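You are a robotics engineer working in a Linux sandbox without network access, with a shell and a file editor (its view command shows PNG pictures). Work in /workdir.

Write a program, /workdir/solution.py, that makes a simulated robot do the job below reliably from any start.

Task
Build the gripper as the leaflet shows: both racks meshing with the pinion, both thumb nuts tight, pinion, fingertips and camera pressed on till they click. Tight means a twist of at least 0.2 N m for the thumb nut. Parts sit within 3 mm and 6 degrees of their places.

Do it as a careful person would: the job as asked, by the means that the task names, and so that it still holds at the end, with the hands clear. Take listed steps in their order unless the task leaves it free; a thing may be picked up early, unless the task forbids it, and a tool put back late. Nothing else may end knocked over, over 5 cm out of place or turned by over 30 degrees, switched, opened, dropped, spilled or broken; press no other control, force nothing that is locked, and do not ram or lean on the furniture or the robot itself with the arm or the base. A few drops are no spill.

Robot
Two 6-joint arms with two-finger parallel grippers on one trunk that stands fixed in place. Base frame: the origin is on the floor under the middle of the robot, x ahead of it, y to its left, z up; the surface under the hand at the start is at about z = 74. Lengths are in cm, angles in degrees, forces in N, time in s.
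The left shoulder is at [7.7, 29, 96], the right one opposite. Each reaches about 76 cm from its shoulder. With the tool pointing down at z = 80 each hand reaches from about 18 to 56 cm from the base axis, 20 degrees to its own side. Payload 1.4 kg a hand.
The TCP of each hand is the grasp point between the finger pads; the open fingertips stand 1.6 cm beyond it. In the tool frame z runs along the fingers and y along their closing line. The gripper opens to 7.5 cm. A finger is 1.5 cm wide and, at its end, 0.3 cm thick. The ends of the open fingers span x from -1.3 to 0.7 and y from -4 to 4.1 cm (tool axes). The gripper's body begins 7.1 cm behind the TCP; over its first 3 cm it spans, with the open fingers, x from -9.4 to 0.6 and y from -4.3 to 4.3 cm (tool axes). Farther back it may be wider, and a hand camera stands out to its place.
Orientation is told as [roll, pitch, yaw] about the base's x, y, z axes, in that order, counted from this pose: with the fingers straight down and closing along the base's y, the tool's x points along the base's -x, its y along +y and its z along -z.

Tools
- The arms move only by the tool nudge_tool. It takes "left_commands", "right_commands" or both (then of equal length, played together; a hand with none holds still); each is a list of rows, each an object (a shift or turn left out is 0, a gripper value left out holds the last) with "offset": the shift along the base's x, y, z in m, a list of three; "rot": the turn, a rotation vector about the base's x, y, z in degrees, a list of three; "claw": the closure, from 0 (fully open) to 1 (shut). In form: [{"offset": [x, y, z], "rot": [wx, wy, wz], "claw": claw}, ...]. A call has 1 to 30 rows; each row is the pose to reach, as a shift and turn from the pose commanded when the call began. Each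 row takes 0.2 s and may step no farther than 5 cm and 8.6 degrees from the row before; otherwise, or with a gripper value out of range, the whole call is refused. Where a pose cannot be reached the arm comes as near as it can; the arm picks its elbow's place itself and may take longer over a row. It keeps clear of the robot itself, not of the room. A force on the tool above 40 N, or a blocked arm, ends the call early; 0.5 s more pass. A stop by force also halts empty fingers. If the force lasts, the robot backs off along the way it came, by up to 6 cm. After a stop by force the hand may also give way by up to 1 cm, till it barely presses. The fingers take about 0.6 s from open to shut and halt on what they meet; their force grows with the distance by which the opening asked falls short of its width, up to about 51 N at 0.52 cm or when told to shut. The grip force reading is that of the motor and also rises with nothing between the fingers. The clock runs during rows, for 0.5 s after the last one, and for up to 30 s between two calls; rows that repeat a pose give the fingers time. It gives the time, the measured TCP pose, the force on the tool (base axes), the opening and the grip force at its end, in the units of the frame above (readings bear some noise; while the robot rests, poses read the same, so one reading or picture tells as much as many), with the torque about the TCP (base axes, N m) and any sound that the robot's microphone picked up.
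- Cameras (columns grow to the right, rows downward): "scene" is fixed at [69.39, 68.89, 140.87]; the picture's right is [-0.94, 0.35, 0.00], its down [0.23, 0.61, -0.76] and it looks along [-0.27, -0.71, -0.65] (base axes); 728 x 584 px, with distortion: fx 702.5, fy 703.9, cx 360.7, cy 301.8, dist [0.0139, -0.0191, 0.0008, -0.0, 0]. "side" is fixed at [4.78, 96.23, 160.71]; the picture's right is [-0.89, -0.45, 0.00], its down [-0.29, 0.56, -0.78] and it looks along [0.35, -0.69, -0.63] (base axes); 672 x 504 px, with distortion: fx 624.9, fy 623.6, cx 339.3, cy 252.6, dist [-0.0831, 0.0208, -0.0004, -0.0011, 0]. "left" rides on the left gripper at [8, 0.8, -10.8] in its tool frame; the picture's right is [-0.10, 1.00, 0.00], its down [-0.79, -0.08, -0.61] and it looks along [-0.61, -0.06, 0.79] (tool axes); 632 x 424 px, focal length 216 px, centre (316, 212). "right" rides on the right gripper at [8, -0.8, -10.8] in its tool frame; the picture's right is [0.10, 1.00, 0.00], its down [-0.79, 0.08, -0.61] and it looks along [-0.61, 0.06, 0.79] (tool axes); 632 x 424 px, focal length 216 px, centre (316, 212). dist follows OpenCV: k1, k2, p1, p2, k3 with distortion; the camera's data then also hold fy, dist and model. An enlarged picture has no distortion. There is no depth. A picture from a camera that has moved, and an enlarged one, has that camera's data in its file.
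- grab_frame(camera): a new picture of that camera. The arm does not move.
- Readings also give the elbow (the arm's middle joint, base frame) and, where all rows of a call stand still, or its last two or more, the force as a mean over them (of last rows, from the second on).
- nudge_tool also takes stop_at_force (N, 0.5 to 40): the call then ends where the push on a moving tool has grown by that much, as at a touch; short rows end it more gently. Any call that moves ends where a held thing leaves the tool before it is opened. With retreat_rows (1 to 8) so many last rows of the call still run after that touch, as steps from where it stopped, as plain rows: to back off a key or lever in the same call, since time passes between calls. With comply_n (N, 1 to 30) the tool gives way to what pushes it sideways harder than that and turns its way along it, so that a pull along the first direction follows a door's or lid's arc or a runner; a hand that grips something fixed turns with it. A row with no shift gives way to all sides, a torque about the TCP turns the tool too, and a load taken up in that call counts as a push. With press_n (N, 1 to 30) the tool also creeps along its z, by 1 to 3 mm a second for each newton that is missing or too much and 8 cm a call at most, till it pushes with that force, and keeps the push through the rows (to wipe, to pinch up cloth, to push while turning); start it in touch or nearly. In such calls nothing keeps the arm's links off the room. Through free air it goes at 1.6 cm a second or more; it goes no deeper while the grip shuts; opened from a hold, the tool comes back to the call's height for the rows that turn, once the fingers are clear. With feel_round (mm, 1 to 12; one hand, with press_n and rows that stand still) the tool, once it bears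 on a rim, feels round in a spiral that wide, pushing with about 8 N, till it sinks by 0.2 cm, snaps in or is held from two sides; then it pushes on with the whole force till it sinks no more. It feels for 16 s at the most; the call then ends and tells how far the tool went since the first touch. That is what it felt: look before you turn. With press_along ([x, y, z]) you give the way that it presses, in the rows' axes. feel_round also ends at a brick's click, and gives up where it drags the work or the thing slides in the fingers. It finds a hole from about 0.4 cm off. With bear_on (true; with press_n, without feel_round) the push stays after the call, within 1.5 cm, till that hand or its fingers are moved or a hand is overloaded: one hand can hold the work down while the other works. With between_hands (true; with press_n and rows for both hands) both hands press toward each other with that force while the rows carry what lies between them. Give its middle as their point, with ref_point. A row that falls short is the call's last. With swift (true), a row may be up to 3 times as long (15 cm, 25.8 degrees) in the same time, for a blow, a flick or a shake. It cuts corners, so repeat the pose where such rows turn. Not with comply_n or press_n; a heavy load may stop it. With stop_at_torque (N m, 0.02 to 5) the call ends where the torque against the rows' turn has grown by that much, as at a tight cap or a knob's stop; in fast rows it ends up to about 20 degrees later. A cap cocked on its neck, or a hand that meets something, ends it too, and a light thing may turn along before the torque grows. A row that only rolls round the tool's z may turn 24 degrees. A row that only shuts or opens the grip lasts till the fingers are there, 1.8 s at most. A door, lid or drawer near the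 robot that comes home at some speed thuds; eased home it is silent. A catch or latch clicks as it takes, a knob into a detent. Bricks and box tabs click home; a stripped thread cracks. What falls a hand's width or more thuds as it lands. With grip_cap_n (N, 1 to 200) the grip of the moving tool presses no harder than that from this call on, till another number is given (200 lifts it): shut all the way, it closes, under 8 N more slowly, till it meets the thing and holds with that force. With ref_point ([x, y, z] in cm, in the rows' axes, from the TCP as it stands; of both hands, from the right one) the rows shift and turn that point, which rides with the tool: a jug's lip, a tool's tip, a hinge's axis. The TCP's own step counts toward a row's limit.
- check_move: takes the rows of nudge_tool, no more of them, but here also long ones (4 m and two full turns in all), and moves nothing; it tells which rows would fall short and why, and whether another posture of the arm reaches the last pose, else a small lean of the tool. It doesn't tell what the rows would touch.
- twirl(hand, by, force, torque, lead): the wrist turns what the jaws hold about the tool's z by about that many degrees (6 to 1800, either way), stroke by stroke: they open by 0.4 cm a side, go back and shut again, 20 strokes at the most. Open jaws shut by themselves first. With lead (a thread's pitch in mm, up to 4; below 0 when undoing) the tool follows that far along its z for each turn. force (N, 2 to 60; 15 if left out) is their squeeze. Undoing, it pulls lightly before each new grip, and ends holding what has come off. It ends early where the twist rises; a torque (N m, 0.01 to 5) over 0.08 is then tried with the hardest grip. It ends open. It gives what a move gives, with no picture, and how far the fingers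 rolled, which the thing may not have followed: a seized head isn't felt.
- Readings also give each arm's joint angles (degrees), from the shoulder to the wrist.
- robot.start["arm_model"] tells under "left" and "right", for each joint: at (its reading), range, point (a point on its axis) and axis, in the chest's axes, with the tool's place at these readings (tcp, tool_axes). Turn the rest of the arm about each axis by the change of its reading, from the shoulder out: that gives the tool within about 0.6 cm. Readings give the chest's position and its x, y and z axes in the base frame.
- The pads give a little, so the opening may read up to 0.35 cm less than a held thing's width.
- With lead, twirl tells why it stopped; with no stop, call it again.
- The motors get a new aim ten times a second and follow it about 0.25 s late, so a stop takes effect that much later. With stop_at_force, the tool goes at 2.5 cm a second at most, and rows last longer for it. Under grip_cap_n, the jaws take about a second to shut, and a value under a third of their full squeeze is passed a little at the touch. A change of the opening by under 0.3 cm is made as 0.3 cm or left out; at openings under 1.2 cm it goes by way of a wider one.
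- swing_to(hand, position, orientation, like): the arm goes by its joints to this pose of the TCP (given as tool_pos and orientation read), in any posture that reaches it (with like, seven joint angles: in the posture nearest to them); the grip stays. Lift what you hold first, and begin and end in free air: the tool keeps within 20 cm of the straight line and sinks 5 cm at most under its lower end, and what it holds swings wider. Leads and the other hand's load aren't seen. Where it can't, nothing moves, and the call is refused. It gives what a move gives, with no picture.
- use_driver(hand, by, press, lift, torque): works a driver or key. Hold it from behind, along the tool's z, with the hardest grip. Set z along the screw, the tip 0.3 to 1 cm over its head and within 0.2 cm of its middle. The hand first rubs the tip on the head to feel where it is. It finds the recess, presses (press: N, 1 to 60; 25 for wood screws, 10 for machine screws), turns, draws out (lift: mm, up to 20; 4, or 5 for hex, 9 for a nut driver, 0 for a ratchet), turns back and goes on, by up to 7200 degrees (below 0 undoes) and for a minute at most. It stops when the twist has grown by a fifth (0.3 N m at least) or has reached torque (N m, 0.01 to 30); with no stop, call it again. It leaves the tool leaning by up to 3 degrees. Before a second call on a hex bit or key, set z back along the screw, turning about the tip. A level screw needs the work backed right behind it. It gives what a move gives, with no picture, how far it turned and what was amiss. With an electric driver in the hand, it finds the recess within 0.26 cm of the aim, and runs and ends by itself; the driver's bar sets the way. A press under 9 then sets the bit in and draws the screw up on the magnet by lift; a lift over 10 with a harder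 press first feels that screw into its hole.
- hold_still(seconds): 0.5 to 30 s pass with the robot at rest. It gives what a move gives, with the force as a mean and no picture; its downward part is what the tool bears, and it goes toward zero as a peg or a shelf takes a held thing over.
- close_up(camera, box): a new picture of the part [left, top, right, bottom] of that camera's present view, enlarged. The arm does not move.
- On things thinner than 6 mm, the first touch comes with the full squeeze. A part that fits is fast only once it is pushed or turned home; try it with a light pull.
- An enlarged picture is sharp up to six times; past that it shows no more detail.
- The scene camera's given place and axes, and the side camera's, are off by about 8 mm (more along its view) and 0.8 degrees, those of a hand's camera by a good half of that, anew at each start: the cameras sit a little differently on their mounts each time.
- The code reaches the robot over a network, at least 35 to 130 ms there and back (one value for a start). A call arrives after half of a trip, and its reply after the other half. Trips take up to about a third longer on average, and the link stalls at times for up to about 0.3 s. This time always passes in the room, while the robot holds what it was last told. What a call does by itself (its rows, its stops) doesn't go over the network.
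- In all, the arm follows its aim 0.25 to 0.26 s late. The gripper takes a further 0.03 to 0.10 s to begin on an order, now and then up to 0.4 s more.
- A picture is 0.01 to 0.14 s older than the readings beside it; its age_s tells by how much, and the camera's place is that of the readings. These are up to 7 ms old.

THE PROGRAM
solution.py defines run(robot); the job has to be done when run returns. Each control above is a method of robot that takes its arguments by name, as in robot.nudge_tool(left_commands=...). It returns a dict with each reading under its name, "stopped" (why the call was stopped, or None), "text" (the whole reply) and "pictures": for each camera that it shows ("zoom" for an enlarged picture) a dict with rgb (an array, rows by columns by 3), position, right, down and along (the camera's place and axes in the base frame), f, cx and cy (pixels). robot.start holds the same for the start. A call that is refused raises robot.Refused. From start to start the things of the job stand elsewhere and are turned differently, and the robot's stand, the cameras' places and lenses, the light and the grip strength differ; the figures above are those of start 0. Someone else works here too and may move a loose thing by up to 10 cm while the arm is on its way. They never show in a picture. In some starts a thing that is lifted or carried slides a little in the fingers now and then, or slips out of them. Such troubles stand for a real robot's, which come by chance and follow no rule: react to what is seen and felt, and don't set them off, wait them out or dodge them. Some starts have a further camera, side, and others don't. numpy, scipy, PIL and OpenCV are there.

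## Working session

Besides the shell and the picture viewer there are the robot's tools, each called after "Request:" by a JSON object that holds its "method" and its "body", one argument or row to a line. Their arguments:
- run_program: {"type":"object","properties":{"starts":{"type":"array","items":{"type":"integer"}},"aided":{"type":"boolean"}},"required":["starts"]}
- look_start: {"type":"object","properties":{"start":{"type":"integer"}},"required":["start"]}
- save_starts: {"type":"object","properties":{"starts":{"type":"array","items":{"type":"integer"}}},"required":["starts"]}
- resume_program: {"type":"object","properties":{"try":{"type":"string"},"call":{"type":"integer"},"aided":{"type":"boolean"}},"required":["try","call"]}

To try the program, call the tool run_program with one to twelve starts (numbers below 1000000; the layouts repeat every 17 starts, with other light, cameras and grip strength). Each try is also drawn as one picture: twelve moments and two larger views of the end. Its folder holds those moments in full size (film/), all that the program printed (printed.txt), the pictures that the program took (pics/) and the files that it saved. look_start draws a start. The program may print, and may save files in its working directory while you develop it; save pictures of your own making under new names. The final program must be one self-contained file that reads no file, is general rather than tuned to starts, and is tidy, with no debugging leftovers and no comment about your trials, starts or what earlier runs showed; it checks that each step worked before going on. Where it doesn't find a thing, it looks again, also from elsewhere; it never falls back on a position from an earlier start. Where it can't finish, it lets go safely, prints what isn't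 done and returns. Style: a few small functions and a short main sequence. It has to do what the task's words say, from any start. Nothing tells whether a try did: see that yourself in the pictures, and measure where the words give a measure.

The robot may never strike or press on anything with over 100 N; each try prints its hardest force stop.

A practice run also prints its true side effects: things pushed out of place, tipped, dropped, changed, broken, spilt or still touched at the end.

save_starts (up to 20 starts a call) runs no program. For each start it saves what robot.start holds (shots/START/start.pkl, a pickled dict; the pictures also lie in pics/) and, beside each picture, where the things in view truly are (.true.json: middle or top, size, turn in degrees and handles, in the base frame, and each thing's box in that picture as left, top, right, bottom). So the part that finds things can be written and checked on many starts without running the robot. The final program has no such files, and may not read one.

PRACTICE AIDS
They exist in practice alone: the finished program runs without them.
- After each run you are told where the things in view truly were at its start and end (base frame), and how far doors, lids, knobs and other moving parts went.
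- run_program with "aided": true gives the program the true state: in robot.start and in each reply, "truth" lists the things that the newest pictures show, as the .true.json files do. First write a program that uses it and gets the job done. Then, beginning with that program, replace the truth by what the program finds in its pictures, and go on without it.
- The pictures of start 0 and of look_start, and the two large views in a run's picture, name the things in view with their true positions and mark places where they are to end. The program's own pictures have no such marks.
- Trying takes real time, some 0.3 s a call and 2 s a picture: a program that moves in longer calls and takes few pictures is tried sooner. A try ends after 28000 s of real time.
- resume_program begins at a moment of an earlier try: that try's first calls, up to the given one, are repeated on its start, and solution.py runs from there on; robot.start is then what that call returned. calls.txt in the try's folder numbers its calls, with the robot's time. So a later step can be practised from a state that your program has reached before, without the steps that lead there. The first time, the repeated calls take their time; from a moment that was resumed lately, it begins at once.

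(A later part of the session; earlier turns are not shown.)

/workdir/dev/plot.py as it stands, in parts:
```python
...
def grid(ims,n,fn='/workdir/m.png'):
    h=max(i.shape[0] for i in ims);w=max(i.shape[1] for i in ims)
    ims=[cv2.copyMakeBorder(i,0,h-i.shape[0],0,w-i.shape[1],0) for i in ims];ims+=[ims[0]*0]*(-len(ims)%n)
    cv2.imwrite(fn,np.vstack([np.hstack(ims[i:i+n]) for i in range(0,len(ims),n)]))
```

View /workdir/leaflet.png

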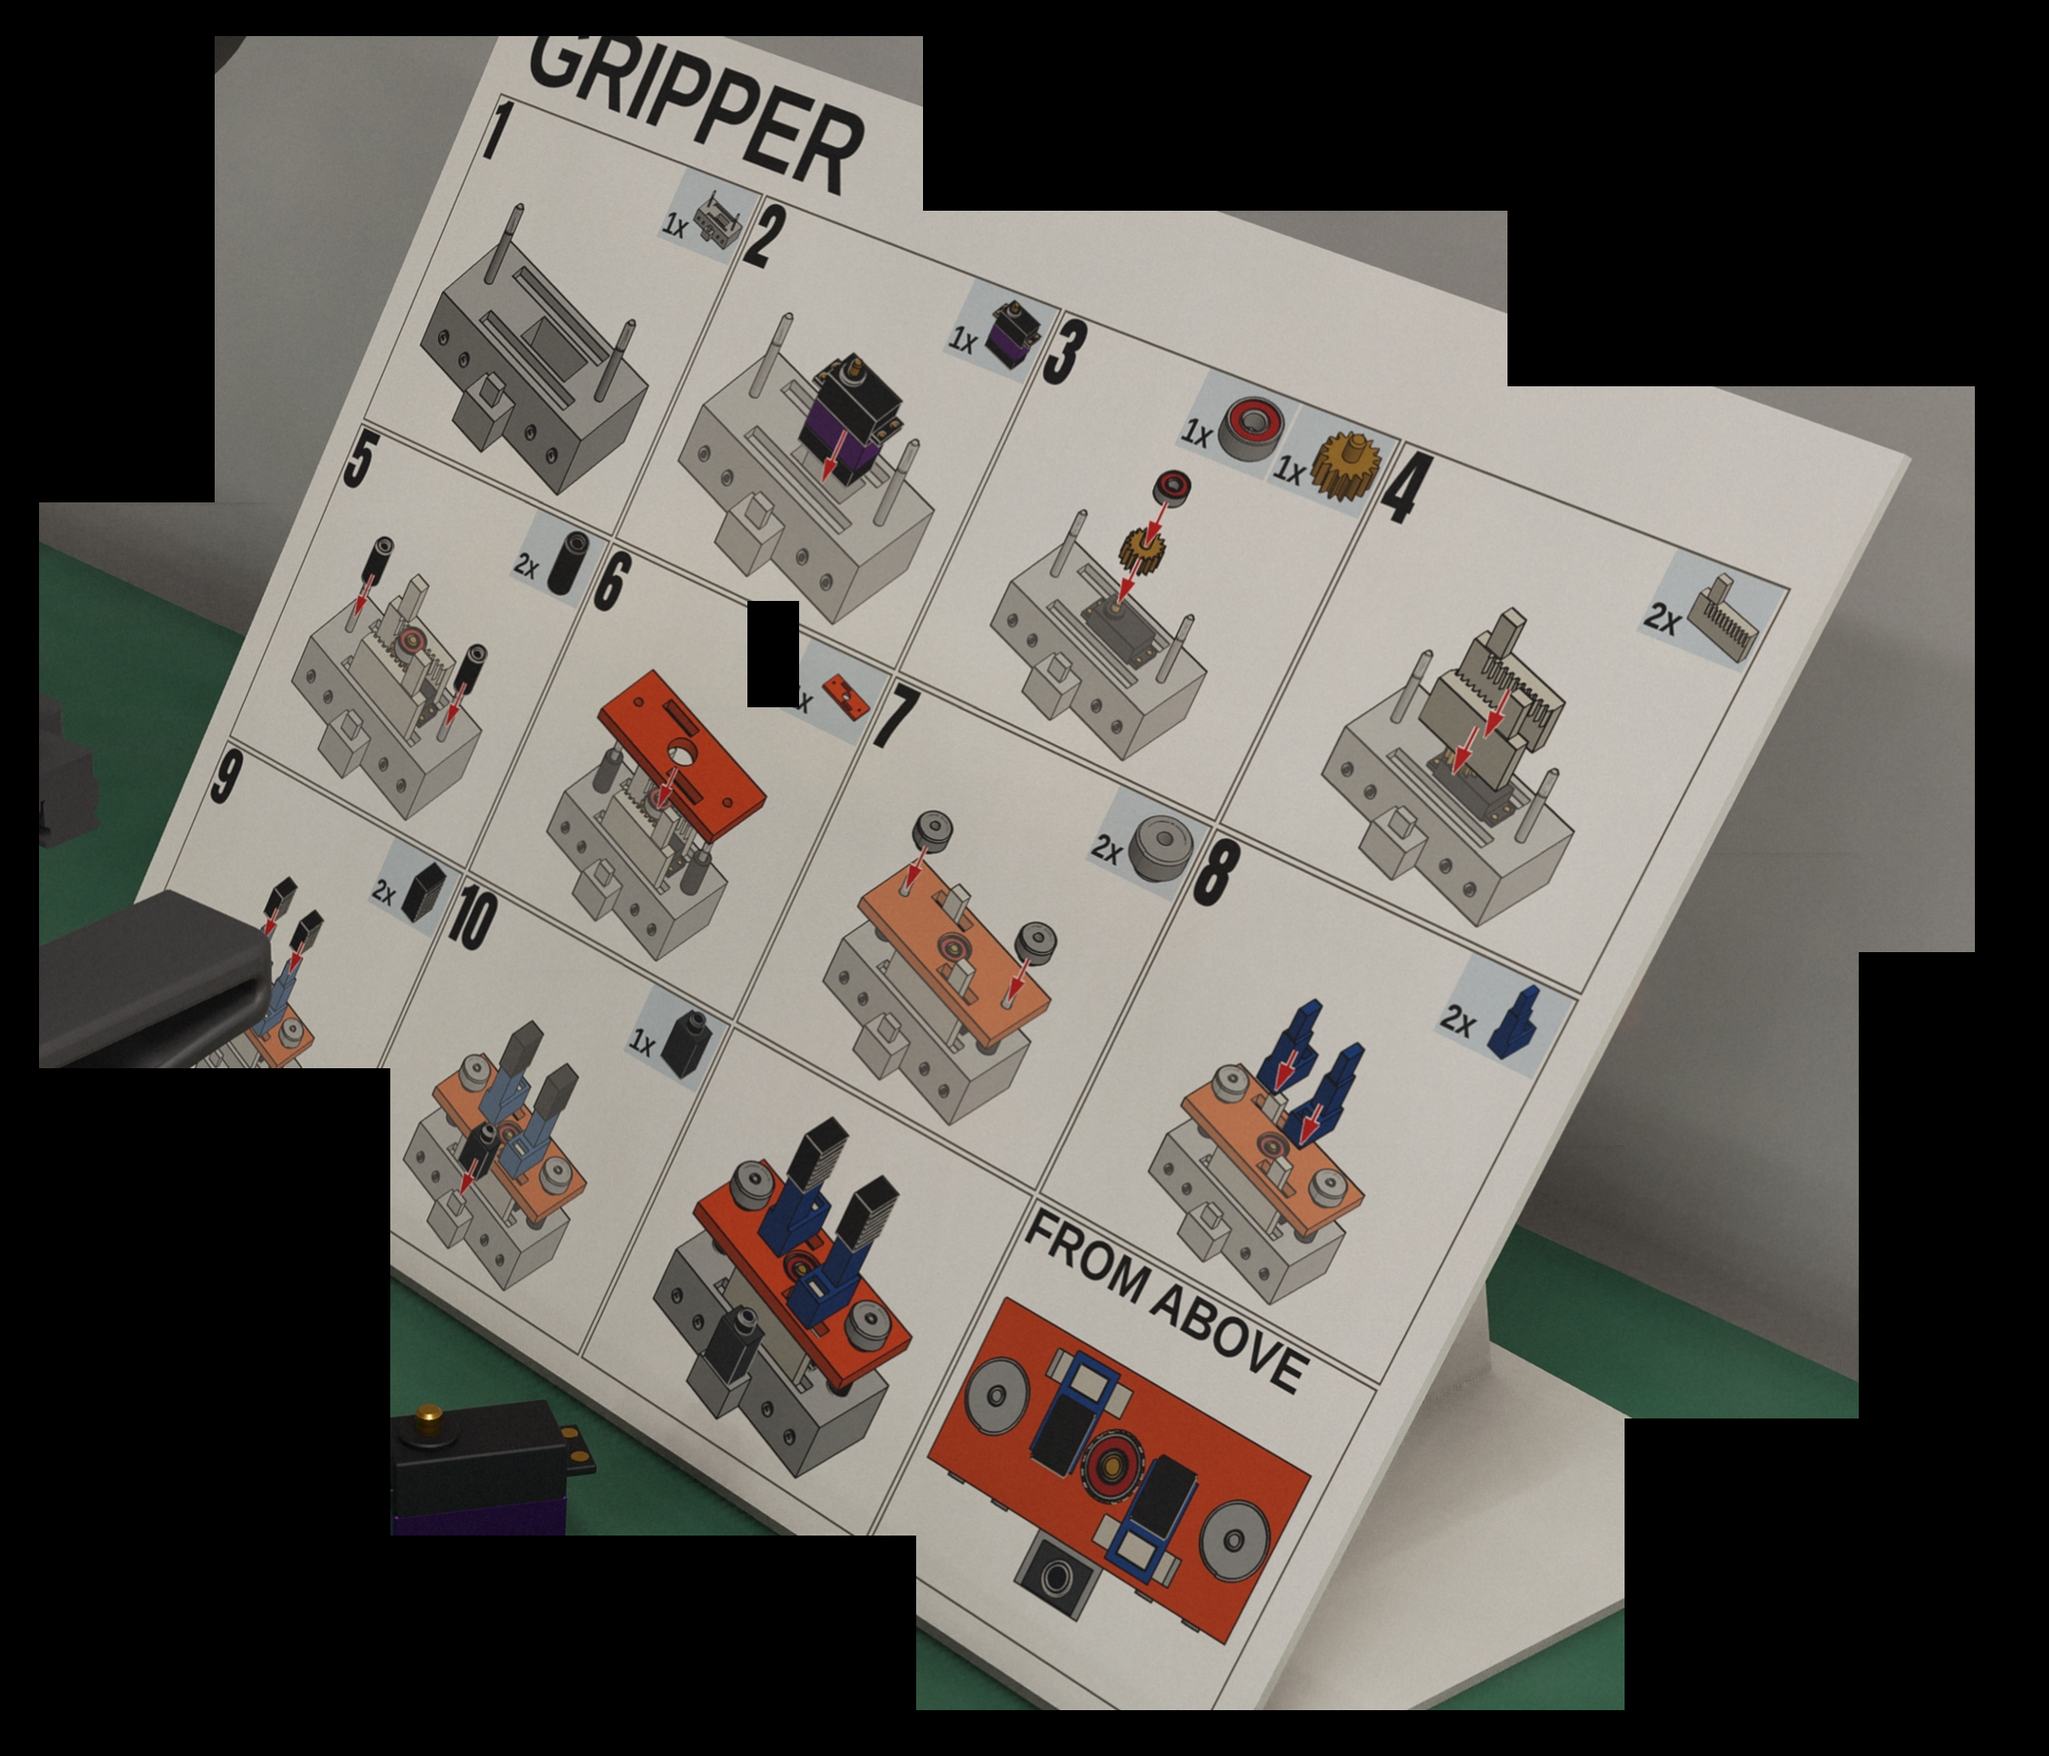

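View /workdir/start0/pics/000_scene.png

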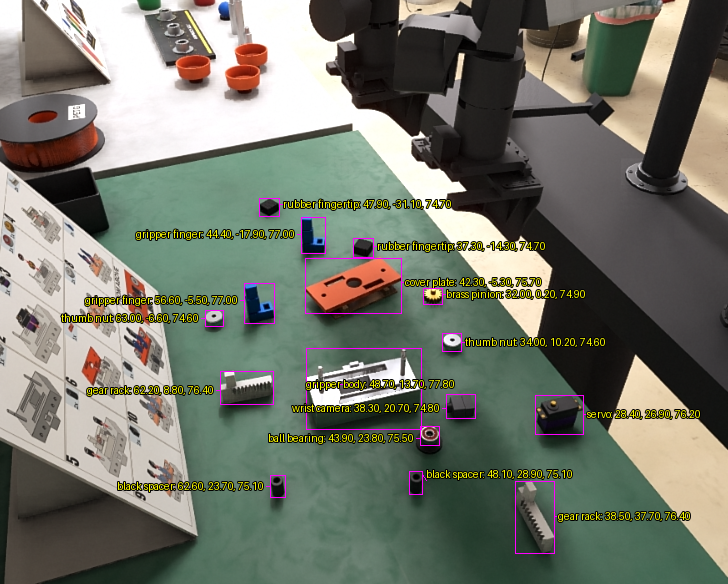

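```bash
cd /workdir && python3 - <<'E'
import json,glob,pickle,numpy as np
for s in range(17):
    th={}
    for f in glob.glob(f'shots/{s}/pics/*.true.json'):
        d=json.load(open(f))
        if s==0 and 'scene' in f: print(type(d), (d[0] if isinstance(d,list) else {k:(v[0] if isinstance(v,list) else v) for k,v in d.items()}))
        for t in (d if isinstance(d,list) else d.get('things',[])):
            th[(t['name'],tuple(t['centre']))]=t
    out=[]
    for (n,c),t in th.items():
        if n in('gripper body','cover plate'):
            r=[np.hypot(c[0]-6,c[1]-k*30) for k in(1,-1)]
            out.append(f"{n[:7]} {c[0]:.0f},{c[1]:.0f} yaw {t['yaw']} r {r[0]:.0f}/{r[1]:.0f}")
    print(s,len(th),sorted(out))
print({n for n,c in th})
E
cat solution.py | head -30; ls runs; head -c 1500 runs/011_start1/calls.txt
```

```text
<class 'dict'> {'time_s': 0.0, 'things': {'name': 'gripper body', 'centre': [48.7, 13.7, 77.8], 'size': [13.2, 7.7, 7.5], 'yaw': -6.0, 'tilt': 0, 'foot_top_z': [74.0, 81.5], 'box': [306, 348, 421, 429]}}
0 16 ['cover p 42,-5 yaw 12.0 r 51/44', 'gripper 49,14 yaw -6.0 r 46/61']
1 16 ['cover p 44,2 yaw 10.0 r 47/50', 'gripper 43,17 yaw -23.0 r 39/60']
2 16 ['cover p 38,-13 yaw 21.0 r 54/36', 'gripper 42,6 yaw 95.0 r 43/51']
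3 16 ['cover p 42,-7 yaw 34.0 r 51/43', 'gripper 29,-3 yaw -94.0 r 40/35']
4 16 ['cover p 48,-5 yaw -29.0 r 55/49', 'gripper 41,16 yaw 5.0 r 38/58']
5 16 ['cover p 57,-1 yaw -5.0 r 59/59', 'gripper 29,16 yaw -86.0 r 27/52']
6 16 ['cover p 45,-7 yaw 13.0 r 53/45', 'gripper 30,6 yaw -85.0 r 34/44']
7 16 ['cover p 36,7 yaw -2.0 r 38/48', 'gripper 39,20 yaw 119.0 r 34/60']
8 16 ['cover p 35,-5 yaw -28.0 r 46/38', 'gripper 37,6 yaw 4.0 r 39/48']
9 16 ['cover p 51,-4 yaw 11.0 r 56/52', 'gripper 46,14 yaw -66.0 r 42/59']
10 16 ['cover p 40,4 yaw 6.0 r 43/48', 'gripper 32,25 yaw -71.0 r 27/61']
11 16 ['cover p 53,-15 yaw 35.0 r 65/49', 'gripper 61,4 yaw 1.0 r 61/65']
12 16 ['cover p 43,-5 yaw 15.0 r 51/45', 'gripper 47,14 yaw -103.0 r 44/60']
13 16 ['cover p 48,-6 yaw -31.0 r 55/48', 'gripper 54,34 yaw 110.0 r 48/79']
14 16 ['cover p 49,9 yaw -1.0 r 48/58', 'gripper 50,21 yaw -97.0 r 44/67']
15 16 ['cover p 62,3 yaw 14.0 r 62/65', 'gripper 57,15 yaw 0.0 r 53/68']
16 16 ['cover p 44,-9 yaw -13.0 r 55/43', 'gripper 40,5 yaw 7.0 r 42/49']
{'cover plate', 'black spacer', 'thumb nut', 'gripper finger', 'rubber fingertip', 'ball bearing', 'servo', 'gripper body', 'brass pinion', 'gear rack', 'wrist camera'}
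import sys; sys.path.insert(0,'/workdir/dev')
from kin import *
def run(robot):
    b=Rob(robot);h='left';k=b.k[h];rng=np.random.default_rng(0)
    T=epose([45,15,88],[0,0,0])
    b.swing(h,T); q0=k.ik(T,k.q(b.r))
    for mode in range(4):
      for i in range(90):
        q=k.q(b.r);s=np.where(np.abs(q0-q)>np.radians(1.5),np.sign(q0-q),rng.choice([-1,1],6))
        u=s*np.radians([0,0,0,1,1,1])*rng.uniform(.3,1.5,6)
        if mode==0: qs=[q+u]
        if mode==1: u=u*1.6;qs=[q+u,q]
        if mode==2: qs=[q+u*f for f in(.5,.7,.8,.9,1,1)]
        if mode==3: u=s*np.radians([0,2.4,0,0,0,0])*rng.uniform(.5,1.8,6);qs=[q+u,q]
        b.rows(h,[k.fk(x) for x in qs],tag=(mode,q,u))
        if mode in(0,2): b.rows(h,[k.fk(k.q(b.r))],tag=None)
    b.save()
001_start0
003_start11
004_start0
005_start0
006_start0
007_start0
008_start0
009_start0
009_start8
010_start0
011_start1
1 1.1 s swing_to
2 1.9 s nudge_tool
3 2.6 s nudge_tool
4 3.4 s nudge_tool
5 4.1 s nudge_tool
6 4.9 s nudge_tool
7 5.6 s nudge_tool
8 6.4 s nudge_tool
9 7.1 s nudge_tool
10 8.0 s nudge_tool
11 8.8 s nudge_tool
12 9.7 s nudge_tool
13 10.4 s nudge_tool
14 11.2 s nudge_tool
15 11.9 s nudge_tool
16 12.7 s nudge_tool
17 13.4 s nudge_tool
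18 14.2 s nudge_tool
19 15.0 s nudge_tool
20 15.8 s nudge_tool
21 16.5 s nudge_tool
22 17.4 s nudge_tool
23 18.1 s nudge_tool
24 18.9 s nudge_tool
25 19.6 s nudge_tool
26 20.6 s nudge_tool
27 21.4 s nudge_tool
28 22.1 s nudge_tool
29 22.9 s nudge_tool
30 23.6 s nudge_tool
31 24.4 s nudge_tool
32 25.1 s nudge_tool
33 25.9 s nudge_tool
34 26.6 s nudge_tool
35 27.4 s nudge_tool
36 28.1 s nudge_tool
37 28.9 s nudge_tool
38 29.6 s nudge_tool
39 30.4 s nudge_tool
40 31.1 s nudge_tool
41 31.9 s nudge_tool
42 32.6 s nudge_tool
43 33.4 s nudge_tool
44 34.1 s nudge_tool
45 34.9 s nudge_tool
46 35.6 s nudge_tool
47 36.4 s nudge_tool
48 37.3 s nudge_tool
49 38.0 s nudge_tool
50 38.9 s nudge_tool
51 39.6 s nudge_tool
52 40.5 s nudge_tool
53 41.2 s nudge_tool
54 42.0 s nudge_tool
55 42.7 s nudge_tool
56 43.7 s nudge_tool
57 44.4 s nudge_tool
58 45.2 s nudge_tool
59 46.0 s nudge_tool
60 46.7 s nudge_tool
61 47.5 s nudge_tool
62 48.2 s nudge_tool
63 49.0 s nudge_tool
64 49.7 s nudge_tool
65 50.5 s nudge_tool
66 51.2 s nudge_tool
67 52.0 s nudge_tool
68 52.8 s nudge_tool
69 53.5 s nudge_tool
70 54.3 s nudge_tool
71 55.0 s nudge_tool
72 55.8 s nudge_tool
73 56.5 s n
```

```bash
cd /workdir && python3 - <<'E'
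import pickle,sys,cv2,numpy as np
sys.path.insert(0,'dev')
L=pickle.load(open('runs/008_start0/log.pkl','rb'))
print(len(L),type(L[0]), L[0].keys() if isinstance(L[0],dict) else [type(x) for x in L[0]])
import os
print(sorted(os.listdir('runs/008_start0/pics'))[:200:8])
for i,e in enumerate(L[:12]): print(i,{k:(v if k in('tag','kind','name') else '') for k,v in e.items()} if isinstance(e,dict) else '')
E
```

```text
Traceback (most recent call last):
  File "<stdin>", line 4, in <module>
KeyError: 0
```

```bash
cd /workdir && cat dev/kin.py | sed -n 35,70p; sed -n 1,25p dev/bundle.py
```

```text
        q=np.radians(r[s.h+'_joint angles'])[J];F,Jm=s.fk(q,True);T=pose(r,s.h)
        e=np.r_[T[:3,3]-F[:3,3],lg(T[:3,:3]@F[:3,:3].T)]
        W=np.r_[[1/.01]*3,[1/5e-4]*3]
        A=np.vstack([Jm*W[:,None],np.eye(6)/5e-4]);return q+np.linalg.lstsq(A,np.r_[e*W,np.zeros(6)],rcond=None)[0]
class Rob:
    "logs every reply; tracks the commanded pose"
    def __init__(s,robot):
        s.robot=robot;s.r=robot.start;s.log=[];s.k={h:Kin(robot.start,h) for h in('left','right')};s.cmd={h:pose(s.r,h) for h in s.k}
    def rec(s,kind,r,**k):
        s.log.append(dict(kind=kind,r=r,cmd={h:T.copy() for h,T in s.cmd.items()},**k));return r
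    def swing(s,h,T,**k):
        s.r=s.robot.swing_to(hand=h,position=list(map(float,T[:3,3])),orientation=list(map(float,euler(T))),**k);s.cmd[h]=T.copy();return s.rec('swing',s.r,h=h)
    def rows(s,h,Ts,claw=None,tag=None,**k):
        C=s.cmd[h];rows=[]
        for T in Ts:
            rows.append(dict(offset=list(map(float,(T[:3,3]-C[:3,3])/100)),rot=list(map(float,np.degrees(lg(T[:3,:3]@C[:3,:3].T))))))
            if claw is not None: rows[-1]['claw']=claw
        s.r=s.robot.nudge_tool(**{h+'_commands':rows},**k);s.cmd[h]=Ts[-1].copy();return s.rec('move',s.r,h=h,tag=tag)
    def line(s,h,T,hold=0,step=3,**k):
        C=s.cmd[h];w=lg(T[:3,:3]@C[:3,:3].T);d=T[:3,3]-C[:3,3]
        n=int(max(np.linalg.norm(d)/step,np.degrees(np.linalg.norm(w))/7))+1
        Ts=[T_(rv(w*i/n)@C[:3,:3],C[:3,3]+d*i/n) for i in range(1,n+1)]+[T]*hold
        for i in range(0,len(Ts),30): r=s.rows(h,Ts[i:i+30],**k)
        return r
    def pic(s,cam,box=None,tag=None):
        r=s.robot.close_up(camera=cam,box=list(map(int,box))) if box is not None else s.robot.grab_frame(camera=cam)
        s.rec('pic',r,cam=cam,box=box,tag=tag,state=s.r);return r['pictures']['zoom' if box is not None else cam]
    def save(s): pickle.dump(dict(start=s.robot.start,log=s.log),open('log.pkl','wb'))
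def project(pic,P):
    d=np.atleast_2d(P)-pic['position'];z=d@pic['along']
    return np.c_[pic['cx']+pic['f']*(d@pic['right'])/z,pic['cy']+pic.get('fy',pic['f'])*(d@pic['down'])/z]
def boxat(uv,zoom=6,W=632,H=424):
    w,h=W/zoom,H/zoom;l=np.clip(uv[0]-w/2,0,W-w);t=np.clip(uv[1]-h/2,0,H-h)
    return [round(l),round(t),round(l+w),round(t+h)]
import sys,pickle;from models import *;from plot import grid
np.set_printoptions(precision=3,suppress=True,linewidth=200)
def collect(name,runs=('007_start0','008_start0')):
    V=[]
    for run in runs:
        L=pickle.load(open(f'/workdir/runs/{run}/log.pkl','rb'))
        for e in L['log']:
            if e['kind']=='pic' and e['tag'][1]=='zoom' and NAMES.get(e['tag'][0])==name:
                pic=Pic(e['r']['pictures']['zoom']);ts=[t for t in e['r']['truth'] if t['name']==e['tag'][0]]
                if not ts: continue
                off=lambda t:np.linalg.norm(pic.uv(apply(inv(pic.T),np.array(t['centre'])))-pic.size/2)
                t=min(ts,key=off)
                if off(t)<120: V.append((pic,t,e))
    return V
def init(name,V):
    s=build(name);out=[]
    for pic,t,e in V:
        best=[]
        for dy in dict(body=[0],servo=[0],rack=[180],cover=[0],finger=[180],camera=[0],tip=range(0,360,6)).get(name,(0,90,180,270)):
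          for ddy in (-3,0,3) if name!='tip' else [0]:
            T=inv(pic.T)@T_(rv(np.radians(t['yaw']+dy+ddy)*Z),[*t['centre'][:2],74])@rest(name)
            T,sc=shift(pic,s,T,100,scale=5 if name in('body','cover') else 4);best.append((sc,dy,T))
        best.sort(key=lambda b:-b[0]);res=[]
        for sc,dy,T in best[:8]:
            T,q=fit(pic,s,T,[.5,.5,.5,.03,.03,.05],reaches=(20,14,10,8,5,3,3));res.append((q,dy,T))
```

```bash
cd /workdir && python3 - <<'E'
import pickle,sys,cv2,numpy as np
sys.path.insert(0,'dev')
from plot import grid
L=pickle.load(open('runs/008_start0/log.pkl','rb'))
ims=[]
for e in L['log']:
    if e['kind']=='pic' and e['tag'][1]=='zoom' and e['tag'][0] in('ball bearing','cover plate'):
        ims.append(cv2.resize((255*(e['r']['pictures']['zoom']['rgb'][...,::-1]/255.)**.6).astype(np.uint8),None,fx=.7,fy=.7))
print(len(ims));grid(ims[:6] if len(ims)<=6 else ims[:3]+ims[-3:],3)
E
```

```text
1
```

View /workdir/m.png

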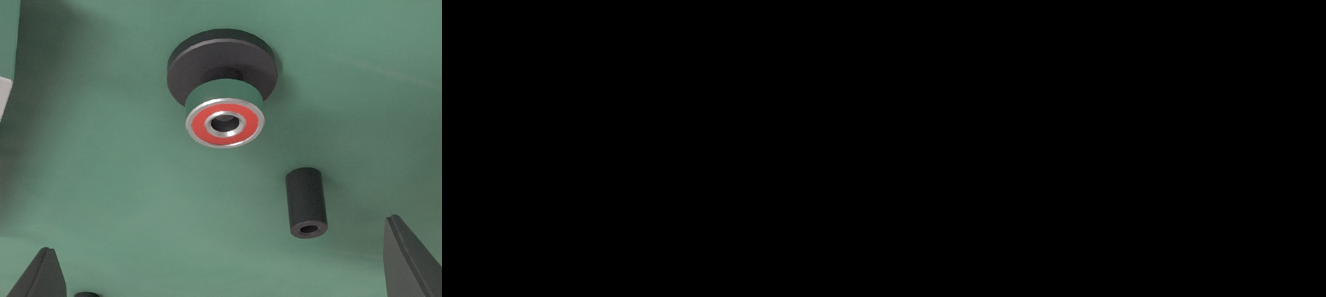

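```bash
cd /workdir && python3 - <<'E'
import pickle,sys,cv2,numpy as np
sys.path.insert(0,'dev')
from plot import grid
ims=[]
for run in('007_start0','008_start0'):
  L=pickle.load(open(f'runs/{run}/log.pkl','rb'))
  for e in L['log']:
    if e['kind']=='pic' and e['tag'][1]=='zoom' and e['tag'][0] in('cover plate',):
        ims.append(cv2.resize((255*(e['r']['pictures']['zoom']['rgb'][::-1,::-1,::-1]/255.)**.6).astype(np.uint8),None,fx=.7,fy=.7))
print(len(ims));grid(ims[:3],3)
E
```

```text
3
```

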